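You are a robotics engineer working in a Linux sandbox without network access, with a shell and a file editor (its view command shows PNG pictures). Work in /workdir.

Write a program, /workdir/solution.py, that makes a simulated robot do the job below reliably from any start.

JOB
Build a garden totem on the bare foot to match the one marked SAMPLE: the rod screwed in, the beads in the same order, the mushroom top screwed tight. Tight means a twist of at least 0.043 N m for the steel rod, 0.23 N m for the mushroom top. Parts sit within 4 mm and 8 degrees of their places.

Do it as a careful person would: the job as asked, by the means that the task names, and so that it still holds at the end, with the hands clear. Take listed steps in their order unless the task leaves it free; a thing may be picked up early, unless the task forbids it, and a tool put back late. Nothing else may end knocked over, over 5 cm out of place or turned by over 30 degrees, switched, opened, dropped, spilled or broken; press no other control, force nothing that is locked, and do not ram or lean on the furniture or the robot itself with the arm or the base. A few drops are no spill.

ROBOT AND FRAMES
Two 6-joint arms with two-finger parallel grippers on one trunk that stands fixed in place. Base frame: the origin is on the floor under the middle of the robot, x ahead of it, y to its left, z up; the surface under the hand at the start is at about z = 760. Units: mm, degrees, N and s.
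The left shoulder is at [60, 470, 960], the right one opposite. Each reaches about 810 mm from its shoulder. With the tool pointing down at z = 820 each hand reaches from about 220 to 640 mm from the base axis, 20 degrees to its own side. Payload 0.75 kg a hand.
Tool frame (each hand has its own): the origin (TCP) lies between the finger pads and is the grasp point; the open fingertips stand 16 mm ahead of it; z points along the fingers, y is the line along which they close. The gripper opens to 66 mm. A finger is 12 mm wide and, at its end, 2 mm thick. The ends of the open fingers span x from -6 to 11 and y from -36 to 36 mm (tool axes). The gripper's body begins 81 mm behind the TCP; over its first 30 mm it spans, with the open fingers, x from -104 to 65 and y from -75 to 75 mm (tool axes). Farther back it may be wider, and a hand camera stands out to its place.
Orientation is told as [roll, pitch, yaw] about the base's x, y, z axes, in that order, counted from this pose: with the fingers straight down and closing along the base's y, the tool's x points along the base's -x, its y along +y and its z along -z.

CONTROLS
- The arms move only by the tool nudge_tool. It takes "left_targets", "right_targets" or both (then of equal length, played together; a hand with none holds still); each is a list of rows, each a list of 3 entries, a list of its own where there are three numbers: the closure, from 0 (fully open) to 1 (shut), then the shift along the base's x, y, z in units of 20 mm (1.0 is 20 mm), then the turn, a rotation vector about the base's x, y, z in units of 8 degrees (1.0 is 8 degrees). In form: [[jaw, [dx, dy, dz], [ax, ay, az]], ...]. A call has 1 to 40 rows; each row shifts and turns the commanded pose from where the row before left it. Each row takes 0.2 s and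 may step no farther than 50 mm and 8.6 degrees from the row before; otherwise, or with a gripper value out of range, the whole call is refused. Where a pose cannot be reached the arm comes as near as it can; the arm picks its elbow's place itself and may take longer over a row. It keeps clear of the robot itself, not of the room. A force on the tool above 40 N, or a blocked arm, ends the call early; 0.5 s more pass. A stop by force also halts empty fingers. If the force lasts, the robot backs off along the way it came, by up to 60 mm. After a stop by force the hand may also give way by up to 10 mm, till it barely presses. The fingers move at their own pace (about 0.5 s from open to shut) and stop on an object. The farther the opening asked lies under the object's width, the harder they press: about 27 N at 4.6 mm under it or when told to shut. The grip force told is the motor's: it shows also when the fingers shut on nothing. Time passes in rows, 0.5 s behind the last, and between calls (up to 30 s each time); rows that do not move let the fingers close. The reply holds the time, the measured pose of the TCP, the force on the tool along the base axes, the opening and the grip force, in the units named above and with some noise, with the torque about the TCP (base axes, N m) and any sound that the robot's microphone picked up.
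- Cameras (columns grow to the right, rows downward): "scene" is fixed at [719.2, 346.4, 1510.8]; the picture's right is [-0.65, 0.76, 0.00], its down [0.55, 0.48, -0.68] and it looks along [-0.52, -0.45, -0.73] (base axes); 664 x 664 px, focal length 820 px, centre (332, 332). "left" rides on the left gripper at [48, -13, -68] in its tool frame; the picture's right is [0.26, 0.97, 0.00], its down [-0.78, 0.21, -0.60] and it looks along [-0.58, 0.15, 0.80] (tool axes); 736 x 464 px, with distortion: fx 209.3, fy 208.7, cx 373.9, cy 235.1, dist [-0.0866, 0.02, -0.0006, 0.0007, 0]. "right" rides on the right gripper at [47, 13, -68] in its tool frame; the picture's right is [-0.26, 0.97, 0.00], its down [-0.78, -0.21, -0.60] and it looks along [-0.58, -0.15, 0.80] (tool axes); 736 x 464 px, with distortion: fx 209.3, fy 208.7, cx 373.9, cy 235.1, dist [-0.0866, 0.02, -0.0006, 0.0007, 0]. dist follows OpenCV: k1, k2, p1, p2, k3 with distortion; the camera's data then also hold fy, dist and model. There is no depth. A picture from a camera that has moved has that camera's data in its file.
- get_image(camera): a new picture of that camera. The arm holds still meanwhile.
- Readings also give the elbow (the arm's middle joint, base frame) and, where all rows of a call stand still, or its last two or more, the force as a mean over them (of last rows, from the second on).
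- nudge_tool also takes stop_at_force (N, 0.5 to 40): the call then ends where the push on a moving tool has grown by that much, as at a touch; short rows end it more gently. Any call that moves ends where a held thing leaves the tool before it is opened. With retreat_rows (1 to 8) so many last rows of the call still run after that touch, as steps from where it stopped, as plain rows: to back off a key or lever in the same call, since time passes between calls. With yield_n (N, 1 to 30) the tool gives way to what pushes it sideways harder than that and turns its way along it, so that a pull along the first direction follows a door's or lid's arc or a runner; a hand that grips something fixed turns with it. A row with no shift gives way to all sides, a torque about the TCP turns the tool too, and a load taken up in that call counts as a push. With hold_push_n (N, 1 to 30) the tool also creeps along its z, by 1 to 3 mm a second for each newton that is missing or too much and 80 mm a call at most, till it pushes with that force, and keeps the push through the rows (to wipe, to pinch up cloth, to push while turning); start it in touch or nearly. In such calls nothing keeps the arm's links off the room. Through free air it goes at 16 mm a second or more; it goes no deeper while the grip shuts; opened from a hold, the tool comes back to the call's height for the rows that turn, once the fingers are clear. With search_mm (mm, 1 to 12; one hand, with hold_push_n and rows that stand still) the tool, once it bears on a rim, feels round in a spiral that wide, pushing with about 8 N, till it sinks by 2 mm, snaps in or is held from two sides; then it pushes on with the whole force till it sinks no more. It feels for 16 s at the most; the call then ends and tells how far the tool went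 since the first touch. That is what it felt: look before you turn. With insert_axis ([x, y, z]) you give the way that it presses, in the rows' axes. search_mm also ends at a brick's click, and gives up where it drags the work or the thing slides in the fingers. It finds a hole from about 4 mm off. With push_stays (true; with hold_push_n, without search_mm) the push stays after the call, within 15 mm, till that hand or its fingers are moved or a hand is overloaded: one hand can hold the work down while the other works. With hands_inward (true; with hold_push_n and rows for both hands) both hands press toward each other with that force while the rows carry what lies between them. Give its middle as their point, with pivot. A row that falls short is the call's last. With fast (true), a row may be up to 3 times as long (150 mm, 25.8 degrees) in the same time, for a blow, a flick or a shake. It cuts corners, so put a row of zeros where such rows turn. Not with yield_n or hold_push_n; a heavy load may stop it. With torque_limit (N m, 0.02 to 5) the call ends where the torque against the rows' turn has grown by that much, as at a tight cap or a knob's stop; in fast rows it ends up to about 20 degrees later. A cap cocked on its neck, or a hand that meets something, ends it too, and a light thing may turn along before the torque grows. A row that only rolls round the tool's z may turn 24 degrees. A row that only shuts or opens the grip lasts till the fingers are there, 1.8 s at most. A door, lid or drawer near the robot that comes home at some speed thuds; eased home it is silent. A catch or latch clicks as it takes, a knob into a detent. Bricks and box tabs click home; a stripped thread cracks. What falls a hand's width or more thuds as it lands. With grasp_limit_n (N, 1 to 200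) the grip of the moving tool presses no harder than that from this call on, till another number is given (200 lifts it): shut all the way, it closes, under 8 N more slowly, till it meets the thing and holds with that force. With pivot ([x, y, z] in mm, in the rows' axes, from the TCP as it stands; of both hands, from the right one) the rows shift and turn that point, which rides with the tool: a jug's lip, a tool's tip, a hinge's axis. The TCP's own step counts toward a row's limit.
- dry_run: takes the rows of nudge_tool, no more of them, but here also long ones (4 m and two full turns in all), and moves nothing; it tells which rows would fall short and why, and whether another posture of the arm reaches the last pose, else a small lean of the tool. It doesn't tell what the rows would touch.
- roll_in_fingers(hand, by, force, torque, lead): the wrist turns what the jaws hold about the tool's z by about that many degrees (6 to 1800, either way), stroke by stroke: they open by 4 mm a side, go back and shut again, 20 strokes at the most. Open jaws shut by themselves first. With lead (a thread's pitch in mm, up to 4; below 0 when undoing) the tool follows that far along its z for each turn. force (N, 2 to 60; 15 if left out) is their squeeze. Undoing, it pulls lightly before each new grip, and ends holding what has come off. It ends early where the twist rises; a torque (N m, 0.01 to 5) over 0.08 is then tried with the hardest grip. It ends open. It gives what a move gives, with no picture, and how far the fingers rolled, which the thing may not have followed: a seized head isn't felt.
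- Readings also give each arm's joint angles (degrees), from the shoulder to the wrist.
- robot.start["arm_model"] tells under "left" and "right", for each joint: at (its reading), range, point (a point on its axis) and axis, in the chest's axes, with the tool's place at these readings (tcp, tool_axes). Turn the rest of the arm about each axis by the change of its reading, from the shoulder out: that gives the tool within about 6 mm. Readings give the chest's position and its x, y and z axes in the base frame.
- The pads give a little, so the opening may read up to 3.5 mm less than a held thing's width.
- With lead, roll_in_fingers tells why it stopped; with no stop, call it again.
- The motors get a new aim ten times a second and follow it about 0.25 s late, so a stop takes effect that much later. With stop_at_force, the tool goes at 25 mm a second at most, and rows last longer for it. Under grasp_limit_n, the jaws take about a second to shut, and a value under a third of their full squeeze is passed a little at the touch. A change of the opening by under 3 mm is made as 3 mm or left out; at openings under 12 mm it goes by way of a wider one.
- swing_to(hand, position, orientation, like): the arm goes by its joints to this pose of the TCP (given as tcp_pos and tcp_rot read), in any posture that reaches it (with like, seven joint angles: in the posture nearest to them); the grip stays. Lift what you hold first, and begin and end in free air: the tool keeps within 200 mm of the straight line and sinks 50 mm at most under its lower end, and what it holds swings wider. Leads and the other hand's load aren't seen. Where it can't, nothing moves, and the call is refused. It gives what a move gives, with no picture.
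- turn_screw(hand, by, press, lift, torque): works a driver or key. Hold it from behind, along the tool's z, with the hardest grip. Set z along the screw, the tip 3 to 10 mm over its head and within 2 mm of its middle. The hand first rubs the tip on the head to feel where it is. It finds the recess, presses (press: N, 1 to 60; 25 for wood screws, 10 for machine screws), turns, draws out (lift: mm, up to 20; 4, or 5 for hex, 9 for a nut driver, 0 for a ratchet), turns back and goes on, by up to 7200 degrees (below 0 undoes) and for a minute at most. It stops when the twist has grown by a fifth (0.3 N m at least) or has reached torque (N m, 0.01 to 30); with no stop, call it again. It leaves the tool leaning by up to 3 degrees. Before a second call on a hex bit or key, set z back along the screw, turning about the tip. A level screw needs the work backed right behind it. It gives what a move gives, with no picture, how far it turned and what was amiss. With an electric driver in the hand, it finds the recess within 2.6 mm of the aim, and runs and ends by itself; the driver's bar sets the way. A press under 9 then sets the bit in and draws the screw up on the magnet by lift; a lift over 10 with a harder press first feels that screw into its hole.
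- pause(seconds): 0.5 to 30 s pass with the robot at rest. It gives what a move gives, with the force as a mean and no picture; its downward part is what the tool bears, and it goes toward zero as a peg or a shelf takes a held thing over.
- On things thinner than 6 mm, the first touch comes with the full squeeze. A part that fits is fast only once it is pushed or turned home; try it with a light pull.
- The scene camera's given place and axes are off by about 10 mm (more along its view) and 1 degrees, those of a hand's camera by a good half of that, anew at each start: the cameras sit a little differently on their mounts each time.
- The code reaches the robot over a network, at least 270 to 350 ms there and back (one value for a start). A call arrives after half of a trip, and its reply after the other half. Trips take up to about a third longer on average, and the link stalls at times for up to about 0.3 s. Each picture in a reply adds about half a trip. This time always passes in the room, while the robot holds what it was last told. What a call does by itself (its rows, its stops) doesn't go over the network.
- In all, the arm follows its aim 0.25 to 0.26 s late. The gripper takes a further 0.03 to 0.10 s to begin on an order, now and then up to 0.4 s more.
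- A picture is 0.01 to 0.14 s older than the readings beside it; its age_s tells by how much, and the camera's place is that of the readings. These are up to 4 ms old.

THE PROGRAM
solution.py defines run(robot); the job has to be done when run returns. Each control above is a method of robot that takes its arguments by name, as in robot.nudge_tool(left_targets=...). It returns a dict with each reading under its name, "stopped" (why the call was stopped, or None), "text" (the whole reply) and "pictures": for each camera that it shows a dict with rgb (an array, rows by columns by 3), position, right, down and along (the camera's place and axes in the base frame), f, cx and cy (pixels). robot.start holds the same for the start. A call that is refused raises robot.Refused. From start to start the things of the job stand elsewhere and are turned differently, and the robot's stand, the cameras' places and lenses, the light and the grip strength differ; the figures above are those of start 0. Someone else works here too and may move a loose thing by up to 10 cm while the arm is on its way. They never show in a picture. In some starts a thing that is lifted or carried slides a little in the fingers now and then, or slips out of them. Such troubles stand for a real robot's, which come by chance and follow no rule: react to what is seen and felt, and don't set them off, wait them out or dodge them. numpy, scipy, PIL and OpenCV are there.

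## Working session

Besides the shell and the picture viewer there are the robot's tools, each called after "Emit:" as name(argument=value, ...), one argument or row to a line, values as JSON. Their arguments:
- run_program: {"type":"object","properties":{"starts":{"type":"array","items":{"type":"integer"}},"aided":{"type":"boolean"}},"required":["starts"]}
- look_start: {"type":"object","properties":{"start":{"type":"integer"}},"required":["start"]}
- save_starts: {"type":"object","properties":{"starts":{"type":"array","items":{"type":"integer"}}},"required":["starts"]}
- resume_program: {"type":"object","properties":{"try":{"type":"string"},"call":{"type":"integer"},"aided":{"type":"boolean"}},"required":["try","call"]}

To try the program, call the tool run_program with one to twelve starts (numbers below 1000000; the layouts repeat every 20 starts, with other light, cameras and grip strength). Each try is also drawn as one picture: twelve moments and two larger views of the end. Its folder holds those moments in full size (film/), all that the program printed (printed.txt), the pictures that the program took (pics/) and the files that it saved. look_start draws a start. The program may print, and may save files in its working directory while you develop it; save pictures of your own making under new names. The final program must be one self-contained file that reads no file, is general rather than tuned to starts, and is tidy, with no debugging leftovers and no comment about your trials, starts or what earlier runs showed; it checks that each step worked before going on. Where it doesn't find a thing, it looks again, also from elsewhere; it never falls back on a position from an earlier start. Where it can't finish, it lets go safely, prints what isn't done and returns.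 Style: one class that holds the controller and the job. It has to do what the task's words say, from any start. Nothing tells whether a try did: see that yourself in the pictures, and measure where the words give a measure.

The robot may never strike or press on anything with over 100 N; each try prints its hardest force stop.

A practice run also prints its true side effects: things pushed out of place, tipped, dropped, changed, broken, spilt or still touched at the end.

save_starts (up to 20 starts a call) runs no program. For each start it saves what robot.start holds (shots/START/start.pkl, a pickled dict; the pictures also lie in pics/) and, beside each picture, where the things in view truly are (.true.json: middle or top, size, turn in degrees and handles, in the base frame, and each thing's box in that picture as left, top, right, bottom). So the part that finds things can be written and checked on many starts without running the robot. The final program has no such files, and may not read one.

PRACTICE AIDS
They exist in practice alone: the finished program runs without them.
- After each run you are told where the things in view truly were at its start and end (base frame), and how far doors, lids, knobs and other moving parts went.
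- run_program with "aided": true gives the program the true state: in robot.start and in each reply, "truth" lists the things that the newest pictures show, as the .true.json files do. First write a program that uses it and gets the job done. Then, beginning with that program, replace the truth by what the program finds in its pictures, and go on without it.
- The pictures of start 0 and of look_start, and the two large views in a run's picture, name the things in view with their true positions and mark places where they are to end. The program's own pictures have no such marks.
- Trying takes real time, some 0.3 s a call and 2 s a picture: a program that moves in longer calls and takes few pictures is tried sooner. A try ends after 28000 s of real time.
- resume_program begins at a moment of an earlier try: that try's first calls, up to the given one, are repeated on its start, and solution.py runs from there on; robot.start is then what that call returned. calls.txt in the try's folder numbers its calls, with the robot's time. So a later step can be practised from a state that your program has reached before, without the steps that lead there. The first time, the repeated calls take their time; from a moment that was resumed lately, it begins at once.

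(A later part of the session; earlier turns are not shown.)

Emit:
run_program(
  starts=[320,321,330,343,347,349,352,353,354,355,357,359],
  aided=true,
)

```text
start 320: the program ran to its end; ended at 109 s after 68 calls; force stops 0; side effects: none; picture: runs/045_start320/film.png
truly, at the start (base frame, mm): blue bead middle [305.0, -56.0, 785.0], turned 60.0 degrees; yellow bead middle [306.0, -153.0, 778.0], turned -118.0 degrees; green bead middle [484.0, -146.0, 788.0], turned -23.0 degrees; pink bead middle [304.0, 231.0, 768.0], turned 177.0 degrees; purple bead middle [450.0, 66.0, 783.0], turned -89.0 degrees; steel rod middle [415.0, -135.0, 842.0], turned -90.0 degrees; mushroom top middle [369.0, 152.0, 790.0], turned -52.0 degrees; sample totem middle [457.0, -235.0, 866.0], turned -90.0 degrees; bare totem foot middle [425.0, -50.0, 785.0], turned -90.0 degrees; totem board middle [395.0, -50.0, 780.0], turned -90.0 degrees; phone middle [659.0, 183.0, 765.0], turned -126.0 degrees
truly, at the end (base frame, mm): blue bead middle [305.0, -56.0, 785.0], turned 60.0 degrees; yellow bead middle [306.0, -153.0, 778.0], turned -118.0 degrees; green bead middle [484.0, -146.0, 788.0], turned -23.0 degrees; pink bead middle [304.0, 231.0, 768.0], turned 177.0 degrees; purple bead middle [450.0, 66.0, 783.0], turned -89.0 degrees; steel rod middle [425.0, -50.0, 869.0], turned -44.0 degrees; mushroom top middle [369.0, 152.0, 790.0], turned -52.0 degrees; sample totem middle [457.0, -235.0, 866.0], turned -90.0 degrees
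23 FALSE BELIEF slide 15 swing 7

start 321: the program ran to its end; ended at 100 s after 68 calls; force stops 0; side effects: none; picture: runs/045_start321/film.png
truly, at the start (base frame, mm): blue bead middle [348.0, 12.0, 785.0], turned 70.0 degrees; yellow bead middle [464.0, 265.0, 778.0], turned 45.0 degrees; green bead middle [318.0, -141.0, 780.0], turned 175.0 degrees; pink bead middle [526.0, 380.0, 768.0], turned -165.0 degrees; purple bead middle [312.0, 212.0, 777.0], turned 86.0 degrees; steel rod middle [465.0, 15.0, 842.0], turned -90.0 degrees; mushroom top middle [383.0, 100.0, 790.0], turned -101.0 degrees; sample totem middle [507.0, -85.0, 866.0], turned -90.0 degrees; bare totem foot middle [475.0, 100.0, 785.0], turned -90.0 degrees; totem board middle [445.0, 100.0, 780.0], turned -90.0 degrees
truly, at the end (base frame, mm): blue bead middle [348.0, 12.0, 785.0], turned 70.0 degrees; yellow bead middle [464.0, 265.0, 778.0], turned 45.0 degrees; green bead middle [318.0, -141.0, 780.0], turned 175.0 degrees; pink bead middle [526.0, 380.0, 768.0], turned -165.0 degrees; purple bead middle [312.0, 212.0, 777.0], turned 86.0 degrees; steel rod middle [475.0, 99.0, 869.0], turned -86.0 degrees; mushroom top middle [383.0, 100.0, 790.0], turned -101.0 degrees
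20 FALSE BELIEF slide 0 swing -7

start 330: the program ran to its end; ended at 115 s after 66 calls; force stops 0; side effects: none; picture: runs/045_start330/film.png
truly, at the start (base frame, mm): blue bead middle [306.0, -134.0, 785.0], turned 2.0 degrees; yellow bead middle [425.0, 201.0, 773.0], turned 107.0 degrees; green bead middle [470.0, -150.0, 788.0], turned -137.0 degrees; pink bead middle [267.0, 134.0, 773.0], turned 167.0 degrees; purple bead middle [416.0, 123.0, 783.0], turned -10.0 degrees; steel rod middle [415.0, -135.0, 842.0], turned -90.0 degrees; mushroom top middle [298.0, -27.0, 790.0], turned -89.0 degrees; sample totem middle [457.0, -235.0, 866.0], turned -90.0 degrees; bare totem foot middle [425.0, -50.0, 785.0], turned -90.0 degrees; totem board middle [395.0, -50.0, 780.0], turned -90.0 degrees; phone middle [659.0, 183.0, 765.0], turned -126.0 degrees; painted plate middle [699.0, -118.0, 771.0], turned -90.0 degrees; braided cord middle [683.0, -460.0, 766.0]; glaze chart middle [778.0, -347.0, 760.0], turned -108.0 degrees
truly, at the end (base frame, mm): blue bead middle [306.0, -134.0, 785.0], turned 2.0 degrees; yellow bead middle [425.0, 201.0, 773.0], turned 107.0 degrees; green bead middle [470.0, -150.0, 788.0], turned -137.0 degrees; pink bead middle [267.0, 134.0, 773.0], turned 166.0 degrees; purple bead middle [416.0, 123.0, 783.0], turned -10.0 degrees; steel rod middle [425.0, -50.0, 869.0], turned -75.0 degrees; mushroom top middle [298.0, -27.0, 790.0], turned -89.0 degrees; sample totem middle [457.0, -235.0, 866.0], turned -90.0 degrees
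21 FALSE BELIEF slide 15 swing 7

start 343: the program ran to its end; ended at 93 s after 60 calls; force stops 0; side effects: none; picture: runs/045_start343/film.png
truly, at the start (base frame, mm): blue bead middle [265.0, -36.0, 780.0], turned 18.0 degrees; yellow bead middle [497.0, 324.0, 768.0], turned -156.0 degrees; green bead middle [460.0, -55.0, 788.0], turned 160.0 degrees; pink bead middle [349.0, 273.0, 778.0], turned -24.0 degrees; purple bead middle [380.0, 132.0, 783.0], turned -90.0 degrees; steel rod middle [415.0, -35.0, 842.0], turned -90.0 degrees; mushroom top middle [379.0, 194.0, 790.0], turned -93.0 degrees; sample totem middle [457.0, -135.0, 866.0], turned -90.0 degrees; bare totem foot middle [425.0, 50.0, 785.0], turned -90.0 degrees; totem board middle [395.0, 50.0, 780.0], turned -90.0 degrees; painted plate middle [699.0, -18.0, 771.0], turned -90.0 degrees
truly, at the end (base frame, mm): blue bead middle [265.0, -36.0, 780.0], turned 18.0 degrees; yellow bead middle [497.0, 324.0, 768.0], turned -156.0 degrees; green bead middle [460.0, -55.0, 788.0], turned 160.0 degrees; pink bead middle [349.0, 273.0, 778.0], turned -24.0 degrees; purple bead middle [380.0, 132.0, 783.0], turned -90.0 degrees; steel rod middle [426.0, 49.0, 869.0], turned -90.0 degrees; mushroom top middle [379.0, 194.0, 790.0], turned -93.0 degrees
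22 FALSE BELIEF slide 45 swing -3

start 347: the program ran to its end; ended at 218 s after 172 calls; force stops 0; side effects: none; picture: runs/045_start347/film.png
truly, at the start (base frame, mm): blue bead middle [402.0, -65.0, 785.0], turned -94.0 degrees; yellow bead middle [555.0, 155.0, 778.0], turned -90.0 degrees; green bead middle [416.0, 46.0, 788.0], turned -88.0 degrees; pink bead middle [550.0, 341.0, 768.0], turned 26.0 degrees; purple bead middle [399.0, 156.0, 783.0], turned -176.0 degrees; steel rod middle [515.0, -35.0, 842.0], turned -90.0 degrees; mushroom top middle [475.0, 146.0, 790.0], turned -84.0 degrees; sample totem middle [557.0, -135.0, 866.0], turned -90.0 degrees; bare totem foot middle [525.0, 50.0, 785.0], turned -90.0 degrees; totem board middle [495.0, 50.0, 780.0], turned -90.0 degrees
truly, at the end (base frame, mm): blue bead middle [402.0, -65.0, 785.0], turned -94.0 degrees; yellow bead middle [555.0, 155.0, 778.0], turned -90.0 degrees; green bead middle [416.0, 46.0, 788.0], turned -88.0 degrees; pink bead middle [550.0, 341.0, 768.0], turned 26.0 degrees; purple bead middle [399.0, 156.0, 783.0], turned -176.0 degrees; steel rod middle [526.0, 49.0, 869.0], turned -86.0 degrees; mushroom top middle [475.0, 146.0, 790.0], turned -84.0 degrees
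21 FALSE BELIEF slide 31 swing 5
46 Trouble: the steel rod doesn't go in
122 Trouble: the steel rod doesn't go in

start 349: the program ran to its end; ended at 107 s after 66 calls; force stops 0; side effects: none; picture: runs/045_start349/film.png
truly, at the start (base frame, mm): blue bead middle [439.0, -23.0, 785.0], turned -19.0 degrees; yellow bead middle [375.0, 160.0, 775.0], turned -100.0 degrees; green bead middle [468.0, -123.0, 788.0], turned 126.0 degrees; pink bead middle [507.0, 176.0, 778.0], turned -101.0 degrees; purple bead middle [362.0, -134.0, 773.0], turned 143.0 degrees; steel rod middle [515.0, -35.0, 842.0], turned -90.0 degrees; mushroom top middle [439.0, 70.0, 790.0], turned 1.0 degrees; totem board middle [495.0, 50.0, 780.0], turned -90.0 degrees; bare totem foot middle [525.0, 50.0, 785.0], turned -90.0 degrees; sample totem middle [557.0, -135.0, 866.0], turned -90.0 degrees
truly, at the end (base frame, mm): blue bead middle [439.0, -23.0, 785.0], turned -19.0 degrees; yellow bead middle [375.0, 160.0, 775.0], turned -100.0 degrees; green bead middle [468.0, -123.0, 788.0], turned 126.0 degrees; pink bead middle [507.0, 176.0, 778.0], turned -101.0 degrees; purple bead middle [362.0, -134.0, 773.0], turned 143.0 degrees; steel rod middle [526.0, 49.0, 869.0], turned -88.0 degrees; mushroom top middle [439.0, 70.0, 790.0], turned 1.0 degrees
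24 FALSE BELIEF slide 15 swing 5

start 352: the program ran to its end; ended at 104 s after 71 calls; force stops 0; side effects: none; picture: runs/045_start352/film.png
truly, at the start (base frame, mm): blue bead middle [323.0, 215.0, 782.0], turned 130.0 degrees; yellow bead middle [344.0, 96.0, 778.0], turned 158.0 degrees; green bead middle [351.0, -105.0, 788.0], turned -94.0 degrees; pink bead middle [559.0, 347.0, 774.0], turned -3.0 degrees; purple bead middle [430.0, -81.0, 783.0], turned -153.0 degrees; steel rod middle [465.0, 15.0, 842.0], turned -90.0 degrees; mushroom top middle [518.0, 209.0, 790.0], turned 74.0 degrees; sample totem middle [507.0, -85.0, 866.0], turned -90.0 degrees; totem board middle [445.0, 100.0, 780.0], turned -90.0 degrees; bare totem foot middle [475.0, 100.0, 785.0], turned -90.0 degrees; phone middle [709.0, 333.0, 765.0], turned -126.0 degrees
truly, at the end (base frame, mm): blue bead middle [323.0, 215.0, 782.0], turned 130.0 degrees; yellow bead middle [344.0, 96.0, 778.0], turned 158.0 degrees; green bead middle [351.0, -105.0, 788.0], turned -94.0 degrees; pink bead middle [559.0, 347.0, 774.0], turned -3.0 degrees; purple bead middle [430.0, -81.0, 783.0], turned -153.0 degrees; steel rod middle [475.0, 100.0, 869.0], turned -83.0 degrees; mushroom top middle [518.0, 209.0, 790.0], turned 74.0 degrees
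23 FALSE BELIEF slide 0 swing -5

start 353: the program ran to its end; ended at 97 s after 62 calls; force stops 0; side effects: none; picture: runs/045_start353/film.png
truly, at the start (base frame, mm): blue bead middle [520.0, -38.0, 785.0], turned 10.0 degrees; yellow bead middle [451.0, 125.0, 768.0], turned 1.0 degrees; green bead middle [511.0, -130.0, 788.0], turned 46.0 degrees; pink bead middle [417.0, -93.0, 776.0], turned 42.0 degrees; purple bead middle [584.0, -288.0, 773.0], turned 37.0 degrees; steel rod middle [672.0, -155.0, 842.0], turned -45.0 degrees; mushroom top middle [346.0, 50.0, 780.0], turned -104.0 degrees; totem board middle [598.0, -109.0, 780.0], turned -45.0 degrees; bare totem foot middle [619.0, -88.0, 785.0], turned -45.0 degrees; phone middle [619.0, 242.0, 765.0], turned -81.0 degrees
truly, at the end (base frame, mm): blue bead middle [520.0, -38.0, 785.0], turned 10.0 degrees; yellow bead middle [451.0, 125.0, 768.0], turned 1.0 degrees; green bead middle [511.0, -130.0, 788.0], turned 46.0 degrees; pink bead middle [417.0, -93.0, 776.0], turned 41.0 degrees; purple bead middle [584.0, -288.0, 773.0], turned 37.0 degrees; steel rod middle [619.0, -88.0, 869.0], turned -38.0 degrees; mushroom top middle [346.0, 50.0, 780.0], turned -104.0 degrees
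23 FALSE BELIEF slide 45 swing -3

start 354: the program ran to its end; ended at 102 s after 68 calls; force stops 0; side effects: none; picture: runs/045_start354/film.png
truly, at the start (base frame, mm): blue bead middle [372.0, -32.0, 781.0], turned 61.0 degrees; yellow bead middle [373.0, 318.0, 768.0], turned -120.0 degrees; green bead middle [463.0, -209.0, 778.0], turned 92.0 degrees; pink bead middle [437.0, 138.0, 778.0], turned -8.0 degrees; purple bead middle [404.0, -162.0, 783.0], turned 52.0 degrees; steel rod middle [515.0, -35.0, 842.0], turned -90.0 degrees; mushroom top middle [530.0, 200.0, 790.0], turned 168.0 degrees; sample totem middle [557.0, -135.0, 866.0], turned -90.0 degrees; totem board middle [495.0, 50.0, 780.0], turned -90.0 degrees; bare totem foot middle [525.0, 50.0, 785.0], turned -90.0 degrees
truly, at the end (base frame, mm): blue bead middle [372.0, -32.0, 781.0], turned 61.0 degrees; yellow bead middle [373.0, 318.0, 768.0], turned -120.0 degrees; green bead middle [463.0, -209.0, 778.0], turned 92.0 degrees; pink bead middle [437.0, 138.0, 778.0], turned -8.0 degrees; purple bead middle [404.0, -162.0, 783.0], turned 52.0 degrees; steel rod middle [526.0, 49.0, 869.0], turned -86.0 degrees; mushroom top middle [530.0, 200.0, 790.0], turned 168.0 degrees
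24 FALSE BELIEF slide 15 swing -5

start 355: the program ran to its end; ended at 105 s after 70 calls; force stops 0; side effects: none; picture: runs/045_start355/film.png
truly, at the start (base frame, mm): blue bead middle [270.0, -115.0, 781.0], turned 17.0 degrees; yellow bead middle [418.0, 150.0, 778.0], turned 135.0 degrees; green bead middle [477.0, -33.0, 788.0], turned -153.0 degrees; pink bead middle [465.0, 260.0, 778.0], turned 30.0 degrees; purple bead middle [498.0, 128.0, 783.0], turned 85.0 degrees; steel rod middle [415.0, -35.0, 842.0], turned -90.0 degrees; mushroom top middle [309.0, 10.0, 790.0], turned -51.0 degrees; sample totem middle [457.0, -135.0, 866.0], turned -90.0 degrees; bare totem foot middle [425.0, 50.0, 785.0], turned -90.0 degrees; totem board middle [395.0, 50.0, 780.0], turned -90.0 degrees
truly, at the end (base frame, mm): blue bead middle [270.0, -115.0, 781.0], turned 17.0 degrees; yellow bead middle [418.0, 150.0, 778.0], turned 135.0 degrees; green bead middle [477.0, -33.0, 788.0], turned -153.0 degrees; pink bead middle [465.0, 260.0, 778.0], turned 30.0 degrees; purple bead middle [498.0, 128.0, 783.0], turned 85.0 degrees; steel rod middle [426.0, 50.0, 869.0], turned -97.0 degrees; mushroom top middle [309.0, 10.0, 790.0], turned -51.0 degrees
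20 FALSE BELIEF slide 0 swing 3

start 357: the program ran to its end; ended at 110 s after 70 calls; force stops 0; side effects: none; picture: runs/045_start357/film.png
truly, at the start (base frame, mm): blue bead middle [380.0, -9.0, 785.0], turned -143.0 degrees; yellow bead middle [562.0, 151.0, 776.0], turned -70.0 degrees; green bead middle [370.0, -108.0, 788.0], turned -104.0 degrees; pink bead middle [340.0, 303.0, 773.0], turned 85.0 degrees; purple bead middle [366.0, 98.0, 783.0], turned 127.0 degrees; steel rod middle [465.0, -35.0, 842.0], turned -90.0 degrees; mushroom top middle [436.0, 251.0, 790.0], turned -152.0 degrees; sample totem middle [507.0, -135.0, 866.0], turned -90.0 degrees; totem board middle [445.0, 50.0, 780.0], turned -90.0 degrees; bare totem foot middle [475.0, 50.0, 785.0], turned -90.0 degrees
truly, at the end (base frame, mm): blue bead middle [380.0, -9.0, 785.0], turned -143.0 degrees; yellow bead middle [562.0, 151.0, 776.0], turned -70.0 degrees; green bead middle [370.0, -108.0, 788.0], turned -104.0 degrees; pink bead middle [340.0, 303.0, 773.0], turned 85.0 degrees; purple bead middle [366.0, 98.0, 783.0], turned 127.0 degrees; steel rod middle [476.0, 49.0, 869.0], turned -86.0 degrees; mushroom top middle [436.0, 251.0, 790.0], turned -152.0 degrees
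21 FALSE BELIEF slide 6 swing 5

start 359: the program ran to its end; ended at 90 s after 48 calls; force stops 0; side effects: none; picture: runs/045_start359/film.png
truly, at the start (base frame, mm): blue bead middle [614.0, -295.0, 782.0], turned -63.0 degrees; yellow bead middle [544.0, -25.0, 778.0], turned -71.0 degrees; green bead middle [528.0, -163.0, 788.0], turned -105.0 degrees; pink bead middle [333.0, 26.0, 768.0], turned -122.0 degrees; purple bead middle [443.0, -141.0, 773.0], turned -92.0 degrees; steel rod middle [672.0, -156.0, 842.0], turned -45.0 degrees; mushroom top middle [480.0, 77.0, 790.0], turned 172.0 degrees; totem board middle [598.0, -110.0, 780.0], turned -45.0 degrees; bare totem foot middle [619.0, -88.0, 785.0], turned -45.0 degrees; phone middle [619.0, 242.0, 765.0], turned -81.0 degrees; sample totem middle [772.0, -197.0, 866.0], turned -45.0 degrees
truly, at the end (base frame, mm): blue bead middle [614.0, -295.0, 782.0], turned -63.0 degrees; yellow bead middle [544.0, -25.0, 778.0], turned -71.0 degrees; green bead middle [528.0, -163.0, 788.0], turned -105.0 degrees; pink bead middle [333.0, 26.0, 768.0], turned -122.0 degrees; purple bead middle [443.0, -141.0, 773.0], turned -92.0 degrees; steel rod middle [464.0, -68.0, 774.0], turned 77.0 degrees; mushroom top middle [480.0, 77.0, 790.0], turned 172.0 degrees
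20 FALSE BELIEF slide 31 swing -7
21 Trouble: the right arm doesn't get where it should
23 Trouble: the right arm doesn't get where it should
26 Trouble: the right arm doesn't get where it should
28 Trouble: the right arm doesn't get where it should
31 Trouble: the right arm doesn't get where it should
33 Trouble: the right arm doesn't get where it should
36 Trouble: the right arm doesn't get where it should
38 Trouble: the right arm doesn't get where it should
38 Not done: standing the rod in the foot
```

```bash
cd /workdir; ls; ls runs | tail -30; wc -l src/*.py
```

```text
dev
pics
runs
shots
solution.py
src
start0
043_start313
043_start314
043_start315
043_start317
043_start318
043_start319
044_start320
044_start321
044_start322
044_start324
044_start325
044_start326
044_start328
044_start330
044_start331
044_start333
044_start336
044_start339
045_start320
045_start321
045_start330
045_start343
045_start347
045_start349
045_start352
045_start353
045_start354
045_start355
045_start357
045_start359
   213 src/a_head.py
   349 src/b_cam.py
   336 src/c_parts.py
   175 src/d_room.py
   170 src/dev.py
    57 src/e10.py
    12 src/e11.py
    15 src/e12.py
    35 src/e13.py
    41 src/e14.py
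     6 src/e15.py
     6 src/e16.py
    70 src/e17.py
    16 src/e18.py
    48 src/e9.py
   695 src/e_job.py
    11 src/ed.py
     6 src/mk.py
    29 src/p1.py
    21 src/p2.py
    37 src/p3.py
   110 src/p4.py
    15 src/p5.py
    13 src/p6.py
    21 src/p7.py
    20 src/p8.py
    14 src/p9.py
  1768 src/sol.py
     7 src/st.py
     2 src/state.py
    19 src/stats.py
     4 src/t0.py
    13 src/t1.py
    35 src/t10.py
    13 src/t11.py
    18 src/t12.py
    11 src/t13.py
    10 src/t14.py
    14 src/t15.py
    13 src/t16.py
    13 src/t17.py
     9 src/t18.py
    11 src/t19.py
     4 src/t2.py
     8 src/t20.py
    12 src/t21.py
    12 src/t22.py
    12 src/t23.py
    17 src/t24.py
    10 src/t25.py
    13 src/t26.py
    10 src/t27.py
    17 src/t28.py
    29 src/t29.py
    23 src/t3.py
    33 src/t30.py
     9 src/t31.py
    16 src/t32.py
    16 src/t33.py
    15 src/t34.py
    11 src/t35.py
     6 src/t4.py
     7 src/t40.py
    19 src/t41.py
    44 src/t42.py
    24 src/t43.py
    11 src/t44.py
    10 src/t45.py
    11 src/t46.py
     9 src/t47.py
    24 src/t48.py
    21 src/t5.py
    19 src/t50.py
    13 src/t51.py
    11 src/t52.py
    10 src/t53.py
    22 src/t54.py
    15 src/t55.py
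    17 src/t56.py
    13 src/t57.py
    27 src/t58.py
     4 src/t59.py
    13 src/t6.py
    12 src/t60.py
     5 src/t61.py
    17 src/t62.py
     8 src/t63.py
    13 src/t64.py
    32 src/t65.py
    13 src/t66.py
    18 src/t7.py
    24 src/t8.py
    11 src/t9.py
    75 src/u.py
    29 src/x1.py
  5375 total
```

```bash
cd /workdir; cat runs/045_start359/log.txt | cut -c1-400 | head -120
```

```text
   0     0 == STEP find_board
   6     8   lock_on left view [array([644. , -76. , 770. ,   0.9]), array([644. , -76. , 770. ,   2.5]), array([644. , -76. , 770. ,  -2.2]), array([644. , -76. , 770. ,  -0.7]), array([ 820. , -184. ,  770. ,    0.9]), array([ 820. , -184. ,  770. ,    2.5]), array([ 820. , -184. ,  770. ,   -2.2]), array([ 820. , -184. ,  770. ,   -0.7]), array([896., 596., 770.,   0.]), array([896. , 596. , 77
   6     8   lock_on right view [array([642.7, -72.6, 770.1,   0.9])] -> True 
   6     8 == STEP read_sample
   9    20   look right q0.52 at [ -78.2 -155.2  214.9] dq [ 0.4 -0.   0.  -0.6 -4.6 -4.8] foot [0. 0.] cpu 0.2 | st [ 0.2 -0.1  0. ] t0/0 q1.00
   9    20   view_spot [  32. -185.   95.] 230 0.70 0 -> view 
   9    20 == STEP add steel rod
   9    20   grasp steel rod right pose pose([-10. -85.  72.] z[0.0, 0.0, 1.0]) true [-10.2 -84.9  72. ] t0 y-45 q [26.7 55.9 47.5 -1.7 41.3  8.4] lean 40 lack 0.0 ease 1.0
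  12    25   look right q0.56 at [-96.2 -52.7 193.7] dq [ 0.4  0.1 -0.2 -0.5 -4.5 -5. ] foot [-0.1  0.3] cpu 0.2 | st [ 0.2 -0.1  0. ] t0/0 q1.00
  14    28   look right q0.54 at [-12.9 -81.7 150.4] dq [ 0.4  0.1 -0.3 -0.7 -4.1 -4.8] foot [-0.2  0.2] cpu 0.2 | st [ 0.2 -0.1  0. ] t0/0 q1.00
  16    31   look right q0.52 at [-11.3 -82.5 109.1] dq [ 0.4  0.1 -0.4 -0.7 -4.1 -4.8] foot [-0.1  0.5] cpu 0.2 | st [ 0.2 -0.1  0. ] t0/0 q1.00
  18    33   look right q0.49 at [-12.6 -83.1  84.7] dq [ 0.4  0.1 -0.4 -0.7 -4.1 -4.7] foot [0.1 0.4] cpu 0.2 | st [ 0.2 -0.1  0. ] t0/0 q1.00
  18    33   approach steel rod 0.20 -> pose([-12.8 -84.   85.6] z[0.6, -0.22, -0.77]) | true [-10.2 -84.9  72. ] t0 y-45
  20    38   pick_up steel rod -> right | true [-11.6 -83.4 167. ] t1 y-45
  20    38 PRINT FALSE BELIEF slide 31 swing -7
  21    40 PRINT Trouble: the right arm doesn't get where it should
  23    43   recover RAISED the right arm doesn't get where it should
  23    43 PRINT Trouble: the right arm doesn't get where it should
  25    46   recover -> None 
  26    48 PRINT Trouble: the right arm doesn't get where it should
  28    51   recover RAISED the right arm doesn't get where it should
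  28    51 PRINT Trouble: the right arm doesn't get where it should
  30    53   recover -> None 
  31    56 PRINT Trouble: the right arm doesn't get where it should
  33    58   recover RAISED the right arm doesn't get where it should
  33    58 PRINT Trouble: the right arm doesn't get where it should
  35    61   recover -> None 
  36    63 PRINT Trouble: the right arm doesn't get where it should
  38    66   recover RAISED the right arm doesn't get where it should
  38    66 PRINT Trouble: the right arm doesn't get where it should
  38    66 PRINT Not done: standing the rod in the foot
  38    66 == STEP recover
  40    69   recover -> None 
  40    69 == STEP withdraw
  42    75   look right q0.45 at [-99.7 134.3  47.3] dq [ 0.4  0.2 -0.6 -0.9 -4.1 -4.8] foot [0.2 0.1] cpu 0.4 | ye [ 0.3 -0.8 -0.4] t0/0 q0.59; gr [-0.1 -1.3 -0.1] t0/0 q0.53; pu [ 0.4 -0.2  0. ] t0/0 q0.63; mu [ 0.8  0.5 -0. ] t0/0 q0.41
  42    75      held steel rod est [-109.6  150.4   49.6] t77 true [-93.6 124.5  44. ] t85 y78 foot [ 0.4  0.7 15. ] t0 y-45 w 6.8
  45    80      sink 0.5/2 -1.4/1
  47    83   let_go right 88.50 -> None 
  47    83   set_down right -> None 
  48    90 END ('blue bead', '[-149.5 -142.1   12. ] t25 y-63') ('yellow bead', '[-8.1 98.3  8. ] t0 y-71') ('green bead', '[-117.   12.   18.] t0 y-105') ('pink bead', '[-121.2  283.5   -2. ] t0 y-122') ('purple bead', '[-161.5   87.7    3. ] t0 y-92') ('mushroom top', '[ 18.8 215.7  20. ] t0 y172') ('steel rod', '[-95.1 124.5   4. ] t90 y77')
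```

```bash
cd /workdir; cat src/e_job.py | sed -n 1,360p
```

```text
# The controller and the job

MODEL_DOUBT = np.r_[np.array([1, 0.7, 0.7, 2, 1.5, 3.5]) * DEG, 25, 25, 1.5, 6 * DEG]
MODEL_DRIFT = np.r_[np.array([0.15, 0.15, 0.2, 0.6, 0.4, 0.6]) * DEG, 0.3, 0.3, 0, 0.05 * DEG]
MOUNT_DOUBT, FOOT_PLAY = np.repeat([0.3, 0.002], 3), np.array([0.7, 0.7, 0.02])
PARKING = {"left": np.array([280.0, 470, 1100]), "right": np.array([280.0, -470, 1100])}
SEARCH_SPOTS = [(-60, 130), (-60, -130), (40, 0), (-140, 0), (40, 260), (-120, 280), (60, -130), (-120, -280),
                (160, 130), (160, -100), (0, -320), (0, 400)]
BEST_LEAN, LEAST_PLACING_LEAN, SETTING_LEANS = 25 * DEG, -22 * DEG, (-46 * DEG, 60 * DEG)
GRASP_LEANS = np.array([-150, -135, -120, -105, -90, -75, -60, -40, -20, -10, 0, 10, 18, 25, 32, 40, 47,
                        60, 75, 90, 105, 120, 127, 135, 150, 165, 180]) * DEG
TILT_SLACKS = (0.2, 0.2, 0.3, 0.3, 0.45, 0.45)
BOARD_SEEN = 0.33


class TotemBuilder:
    """Steers both arms by what their cameras see of the board, and builds the totem with them."""

    def __init__(self, robot):
        self.robot, self.reply = robot, robot.start
        self.arms = [Record(hand=hand, model=np.r_[np.zeros(8), BOARD_LEVEL, 0], doubt=np.diag(MODEL_DOUBT ** 2),
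                            mount=relative(make_view(robot.start["pictures"][hand]), *read_pose(robot.start, hand)),
                            seen=read_joints(robot.start, hand), command=None, trim=np.zeros(6),
                            opening=FULL_OPENING, white=None, part=None, held=None, parked=False)
                     for hand in SHOULDER]
        self.foot, self.poses = np.zeros(3), {ROD.name: IN_HOLDER}
        self.last_spots, self.tried, self.order, self.built = {}, [], [], []

    # Moving

    def joints(self, arm):
        return read_joints(self.reply, arm.hand)

    def tool(self, arm):
        return true_pose(arm.hand, arm.model, self.joints(arm))

    def reading(self, arm, name):
        return np.array(self.reply[arm.hand + "_" + name], float)

    def anchor(self, arm):
        """Sets the arm's command to where the arm is, so that the command is known."""
        if arm.command is None:
            q = self.joints(arm)
            command = q + dead_band(q)[0]
            place, axes, _ = forward(arm.hand, command)
            angles = Rotation.from_matrix(axes @ DOWN).as_euler("xyz", degrees=True)
            self.reply = self.robot.swing_to(hand=arm.hand, position=place.tolist(), orientation=angles.tolist(),
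                                             like=self.reading(arm, "joint angles").tolist())
            arm.command = command

    def nudge(self, arm, steps, **options):
        jaw = float(np.clip(1 - arm.opening / FULL_OPENING, 0, 1))
        rows = [[jaw, (shift / 20).tolist(), (vector / (8 * DEG)).tolist()] for shift, vector in steps]
        for first in range(0, len(rows), 40):
            self.reply = self.robot.nudge_tool(**{arm.hand + "_targets": rows[first:first + 40]}, **options)
            cause = self.reply["stopped"]
            if cause:
                arm.command = None
                if arm.part or not ("left the tool" in cause or "torque" in cause):
                    raise RuntimeError(cause)
                return

    def send(self, arm, commands, fast=False, **options):
        """Plays joint commands as rows of tool steps."""
        poses, steps = [forward(arm.hand, q) for q in [arm.command] + commands], []
        for (place, axes, _), (next_place, next_axes, _) in zip(poses, poses[1:]):
            shift, vector = next_place - place, turn_vector(next_axes @ axes.T)
            count = 1 + int(max(np.linalg.norm(shift) / 48, np.linalg.norm(vector) / ((25 if fast else 8.4) * DEG)))
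            steps += [(shift / count, vector / count)] * count
        arm.command = commands[-1]
        self.nudge(arm, steps + [np.zeros((2, 3))], fast=fast, **options)

    def steer(self, arm, route, free=True, **options):
        """Leads the joints along a route, allowing for their sag and friction; a free move refines that."""
        self.anchor(arm)
        q = self.joints(arm)
        middle, half = dead_band(q)
        side, run, commands = np.clip((arm.command - q - middle) / half, -1, 1), np.zeros(6), []
        for step in np.diff([q] + route, axis=0):
            q = q + step
            side, run = np.clip(side + step / (0.04 * DEG), -1, 1), np.where(step * run >= 0, run + step, step)
            middle, half = dead_band(q)
            commands.append(q + middle + side * (half + arm.trim))
        self.send(arm, commands, **options)
        if free and arm.command is not None:
            if np.linalg.norm(forward(arm.hand, q)[0] - self.reading(arm, "tcp_pos")) > 12:
                arm.command = None
                raise RuntimeError("the " + arm.hand + " arm doesn't get where it should")
            short = (q - self.joints(arm)) * (np.abs(run) > DEG)
            short /= max(1, np.abs(short).max() / (0.4 * DEG))
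            arm.command = arm.command - 0.45 * short
            arm.trim = np.clip(arm.trim + 0.12 * short * np.sign(run), -0.2 * DEG, 0.3 * DEG)

    def slide(self, arm, place, axes, step=25.0, free=True):
        self.steer(arm, line_between(arm, self.tool(arm), place, axes, step), free)

    def travel(self, arm, place, axes):
        """Goes to a pose over everything on the table, with the other arm out of the way."""
        for other in self.arms:
            if other is not arm:
                self.park(other)
        arm.parked = False
        self.steer(arm, route_between(arm, self.maps(), self.load_points(arm), self.tool(arm), place, axes))

    def park(self, arm):
        if not arm.parked:
            goal = true_pose(arm.hand, arm.model, inverse(arm.hand, PARKING[arm.hand], DOWN))
            self.steer(arm, route_between(arm, self.maps(), self.load_points(arm), self.tool(arm), **vars(goal)))
            arm.parked = True

    def settle(self, arm, place, axes, point=GRIP_POINT, leeway=0.8, tries=5):
        """Takes out what a move has left over at a point of the tool, with as few joints as will do."""
        scale = 1 / np.array([leeway, leeway, 2, 1.2 * DEG, 1.2 * DEG, 2 * DEG])
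        last_way, last_q = np.zeros(6), self.joints(arm)
        for _ in range(tries):
            self.anchor(arm)
            q, tool = self.joints(arm), self.tool(arm)
            miss = scale * np.r_[place + axes @ point - posed(point, tool), turn_vector(axes @ tool.axes.T)]
            if np.linalg.norm(miss) < 1.2:
                return
            shifts, turns = about_z(-arm.model[9]) @ forward(arm.hand, q + arm.model[:6])[2].reshape(2, 3, 6)
            step = fewest_joints(np.r_[shifts + np.cross(turns.T, axes @ point).T, turns] * scale[:, None], miss)
            if not step.any():
                return
            way, (middle, half) = np.sign(step), dead_band(q)
            command = np.where(way == 0, (arm.command + q + middle) / 2, q + step + middle + way * (half + arm.trim))
            stuck = (way != 0) & (way == last_way) & (np.abs(q - last_q) < 0.06 * DEG)
            last_way, last_q = way, q
            self.send(arm, [np.where(stuck, way * np.maximum(way * command, way * arm.command + JOINT_JERK), command)])

    def sink(self, arm, place, axes, depths):
        """Goes down from a pose to one depth after the other, till something holds the tool back."""
        for depth in depths:
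            self.slide(arm, place - Z * depth, axes, free=False)
            above = self.tool(arm).place[2] - place[2]
            patience = 4 if self.reading(arm, "wrist_force")[2] > 12 else 6 if above < 2.5 else 10
            if above + depth > patience:
                return

    def set_jaws(self, arm, opening, force=FULL_GRIP):
        arm.opening = opening
        self.nudge(arm, [np.zeros((2, 3))], grasp_limit_n=force)

    def grips(self, arm, part):
        return max(2 * part.radius - 7, 2) < self.reading(arm, "grip_width") < 2 * part.radius + 2.5

    def bodies(self, *without):
        return [posed(PARTS[name].bulk, pose) for name, pose in self.poses.items() if name not in without]

    def maps(self, *without):
        return height_maps(self.bodies(*without))

    def load_points(self, arm):
        points = gripper_points(self.reading(arm, "grip_width"))
        return np.r_[points, posed(arm.part.bulk, arm.held)] if arm.part else points

    # Looking

    def photograph(self, arm):
        return make_view(self.robot.get_image(camera=arm.hand)["pictures"][arm.hand])

    def carried(self, arm):
        """The corners of the fingers and of what they hold, in the board's frame."""
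        bodies = list(finger_corners(self.reading(arm, "grip_width"), -45.0))
        bodies += [posed(arm.part.bulk, arm.held)] if arm.part else []
        return [posed(corners, self.tool(arm)) for corners in bodies]

    def scenery(self, arm, *without):
        return BOARD + [solid(corners, edged=False) for corners in self.carried(arm) + self.bodies(*without)]

    def align(self, arm, view, model, doubt, rough):
        """The arm's model, its doubt and the view as a fit of the board corrects them, with the fit's quality."""
        def seen_with(model):
            tool = true_pose(arm.hand, model, self.joints(arm))
            return placed(view, posed(arm.mount.eye, tool), tool.axes @ arm.mount.axes)

        expected, probes = seen_with(model), [seen_with(model + step) for step in np.eye(10) * 1e-4]
        white = measure_white(expected)
        view.white = expected.white = arm.white if white is None else white
        if view.white is None:
            return Record(quality=0.0)
        effect = np.stack([np.r_[probe.eye - expected.eye, turn_vector(probe.axes @ expected.axes.T)] / 1e-4
                           for probe in probes], 1)
        view_doubt = effect @ doubt @ effect.T + np.diag(MOUNT_DOUBT ** 2)
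        prior = block_diag(view_doubt, np.diag(FOOT_PLAY ** 2))
        step = search_board(expected)[0] if rough else np.zeros(6)
        state, covariance, quality = fit_board(expected, self.scenery(arm), step, prior)
        gain = doubt @ effect.T @ np.linalg.inv(view_doubt)
        return Record(model=model + gain @ state[:6], doubt=doubt - gain @ (view_doubt - covariance[:6, :6]) @ gain.T,
                      view=shifted(expected, state), foot=state[6:] * FLAT, quality=quality)

    def lock_on(self, arm, view, boards):
        """Tries rough poses of the board on a view and adopts the best, if the board truly shows there."""
        doubt = np.diag(MODEL_DOUBT ** 2)
        fits = [self.align(arm, view, np.r_[np.zeros(6), board], doubt, True) for board in boards]
        fit = max(fits, key=lambda fit: fit.quality)
        if fit.quality < BOARD_SEEN:
            return False
        fit = self.align(arm, view, fit.model, doubt, False)
        arm.model, arm.doubt, arm.white, arm.seen = fit.model, fit.doubt, fit.view.white, self.joints(arm)
        self.note_parts(arm, fit.view)
        return True

    def look(self, arm):
        """Takes a picture, corrects the arm's model by it and notes where the loose parts lie."""
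        view, q = self.photograph(arm), self.joints(arm)
        doubt = arm.doubt + np.diag(MODEL_DRIFT * min(1, 0.15 + 2 * np.abs(q - arm.seen).max())) ** 2
        fit = self.align(arm, view, arm.model, doubt, False)
        if fit.quality < BOARD_SEEN:
            other = self.align(arm, view, arm.model, doubt + np.diag(MODEL_DOUBT ** 2) / 4, True)
            fit = other if other.quality > max(BOARD_SEEN, fit.quality + 0.1) else fit
        arm.model, arm.doubt, arm.white, arm.seen, self.foot = fit.model, fit.doubt, fit.view.white, q, fit.foot
        fit.view.quality = fit.quality
        self.note_parts(arm, fit.view)
        return fit.view

    def note_parts(self, arm, view):
        sort_colours(view)
        view.found, view.carried = {}, self.carried(arm)
        for name, part in PARTS.items():
            if name not in self.built and part is not arm.part:
                pose = find_loose(view, part, self.poses.get(name))
                if pose:
                    self.poses[name] = view.found[name] = pose

    def find_board(self):
        """Lets each arm's camera find the board, from one place after another."""
        lost, known = list(self.arms), []
        for out, aside, lean in ((400, 190, 10), (470, 190, 25), (330, 260, 0), (450, 330, 20)):
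            for arm in lost:
                side = np.sign(SHOULDER[arm.hand][1])
                goal = inverse(arm.hand, np.array([out, side * aside, 1100]), leaning(-side * 30 * DEG, lean * DEG))
                self.steer(arm, list(np.linspace(self.joints(arm), goal, 10)[1:]))
            views = {arm.hand: self.photograph(arm) for arm in lost}
            for arm in lost:
                arm.mount.rgb = np.maximum(arm.mount.rgb, views[arm.hand].rgb)  # only the fingers stay dark
                arm.mount = find_mount(arm.mount, self.reading(arm, "grip_width"))
            for arm in lost * 2:
                view = views[arm.hand]
                if arm.white is None and self.lock_on(arm, view, known or guess_board_poses(view, 3)):
                    known = [arm.model[6:]]
            lost = [arm for arm in lost if arm.white is None]
            if not lost:
                return
        raise RuntimeError("the board isn't found")

    def view_spot(self, spot, distance, lean, aside=0.0):
        """Looks at a spot from about this distance and lean, with the arm that does so best."""
        maps, choices = self.maps(), []
        for arm in self.arms:
            points = self.load_points(arm)
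            for swing, more, farther in itertools.product(np.arange(-60, 61, 20) * DEG, (0, 0.2, 0.4), (0, 60, 130)):
                axes = leaning(heading(spot - shoulder_of(arm)) + aside + swing, lean + more)
                place = spot - axes @ (arm.mount.eye + (distance + farther) * unit(Z - 0.25 * X))
                ease = ease_of(arm, maps, points, [place, place - 30 * Z], axes)
                if ease is not None:
                    choices.append((ease - abs(swing) / 2 - more - farther / 200 - 0.3 * arm.parked, arm, place, axes))
        if not choices:
            return None
        _, arm, place, axes = max(choices, key=lambda choice: choice[0])
        self.travel(arm, place, axes)
        return self.look(arm)

    def read_sample(self):
        for aside in (0, 0.6, -0.6):
            view = self.view_spot(SAMPLE + 95 * Z, 230, 40 * DEG, aside)
            self.order = view and read_order(view, SAMPLE)
            if self.order:
                return
        raise RuntimeError("the sample's beads can't be made out")

    def find(self, part):
        """Where a part lies; if that isn't known, looks for it from one place after another."""
        near = [self.last_spots[part.name][:2]] if part.name in self.last_spots else []
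        for spot in near + SEARCH_SPOTS:
            if part.name in self.poses:
                break
            self.view_spot(np.r_[spot, 0.0], 300, 5 * DEG)
        if part.name not in self.poses:
            raise RuntimeError("the " + part.name + " isn't found")
        return self.poses[part.name]

    def forget(self, part):
        self.last_spots[part.name] = self.poses.pop(part.name).place

    def look_at_foot(self, arm):
        view = self.look(arm)
        if view.quality < BOARD_SEEN:
            raise RuntimeError("the foot doesn't show where it should")
        return view

    def check_hold(self, arm):
        """Looks how the part sits in the fingers; True if it sits as was thought."""
        view, held = placed(self.look_at_foot(arm), arm.mount.eye, arm.mount.axes), arm.held
        arm.held = find_held(view, arm.part, held)
        return arm.held is held

    # Planning

    def seat(self, part):
        """The height of a part's middle on the finished totem."""
        if part is ROD:
            return ROD_TIP - ROD_LENGTH / 2
        if part is TOP:
            return ROD_TIP - TOP_LEAD_IN - TOP_THREAD + part.height / 2
        below = itertools.takewhile(lambda bead: bead is not part, self.order)
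        return FOOT_HEIGHT + sum(bead.height for bead in below) + part.height / 2

    def plan_placing(self, arm, part, held, maps):
        """The best tool axes that hold a part upright over the foot, with their ease; None if there are none."""
        lean, upright = upright_grip(part, held)
        if not LEAST_PLACING_LEAN <= lean <= part.most_lean:
            return None
        seat, points, choices = self.seat(part), gripper_points(opening_for(part)), []
        lowest = seat if part is ROD or part is TOP else release_height(part, held, upright, seat)
        for swing in np.arange(-105, 106, 15) * DEG:
            axes = about_z(heading(-shoulder_of(arm)) + swing) @ upright
            places = [Z * height - axes @ held.place for height in (lowest, part.entry + part.height / 2 + 20)]
            ease = ease_of(arm, maps, points, places, axes)
            if ease is not None:
                choices.append(Record(axes=axes, ease=ease - (lowest - seat) / 100))
        return max(choices, key=lambda choice: choice.ease, default=None)

    def plan_grasp(self, part, pose):
        """The best way to take a part: if possible, one that needs no second grasp and hasn't failed before."""
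        maps, totem_maps = self.maps(part.name), self.maps(part.name, *self.built)
        frame, holds = tilt_to(axis_near(part, pose, Z)), []
        for arm, lean in itertools.product(self.arms, GRASP_LEANS):
            held = Record(place=GRIP_POINT - part.grip_level * leaning(0, lean)[2], axes=leaning(0, lean).T)
            placing, lean = self.plan_placing(arm, part, held, totem_maps), upright_grip(part, held)[0]
            worth = placing.ease if placing else -1 - 3 * abs(lean - np.clip(lean, *SETTING_LEANS))
            if lean > part.least_lean:
                holds.append((arm, held.axes.T, worth - abs(lean - BEST_LEAN) / 3 - 0.1 * arm.parked))
        for count, opening in ((72, opening_for(part)), (360, 2 * part.radius + 7)):
            points, choices = gripper_points(opening), []
            for (arm, hold, worth), way in itertools.product(holds, circle(count)):
                axes = frame @ about_z(heading(way)) @ hold
                grasp = axes[2, 2] < -np.cos(61 * DEG) and abs(axes[2, 1]) < 0.45 and grasp_with(part, pose, axes, maps)
                if grasp:
                    grasp.aloft = within_reach(arm, grasp.place + 140 * (-axes[:, 2] if part is ROD else Z), axes)
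                    places = [grasp.place, grasp.place + 25 * grasp.way, grasp.aloft]
                    grasp.arm, grasp.opening, grasp.ease = arm, opening, ease_of(arm, maps, points, places, axes)
                    if grasp.ease is not None:
                        flaws = abs(axes[2, 1]) / 2 + grasp.lack / 50 + 0.3 * times_tried(grasp, self.tried)
                        choices.append((worth + grasp.ease - flaws, grasp))
            best = max(choices, key=lambda choice: choice[0], default=(0, None))[1]
            if best and best.ease > 0:
                break
        if not best:
            raise RuntimeError("the " + part.name + " can't be reached")
        self.tried.append(best)
        return best

    def plan_strokes(self, part):
        """The arm, and its tool axes in clockwise order, for the widest stroke about the totem's axis."""
        maps, points, choices = self.maps(*self.built), gripper_points(opening_for(part)), []
        spot = Z * (self.seat(part) + part.turning_level + 3)
        for arm, lean in itertools.product(self.arms, np.array([0, 14, 22, 30, 38, 46]) * DEG):
            def free(axes):
                q = joints_for(arm, spot - axes @ TURNING_POINT, axes)
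```

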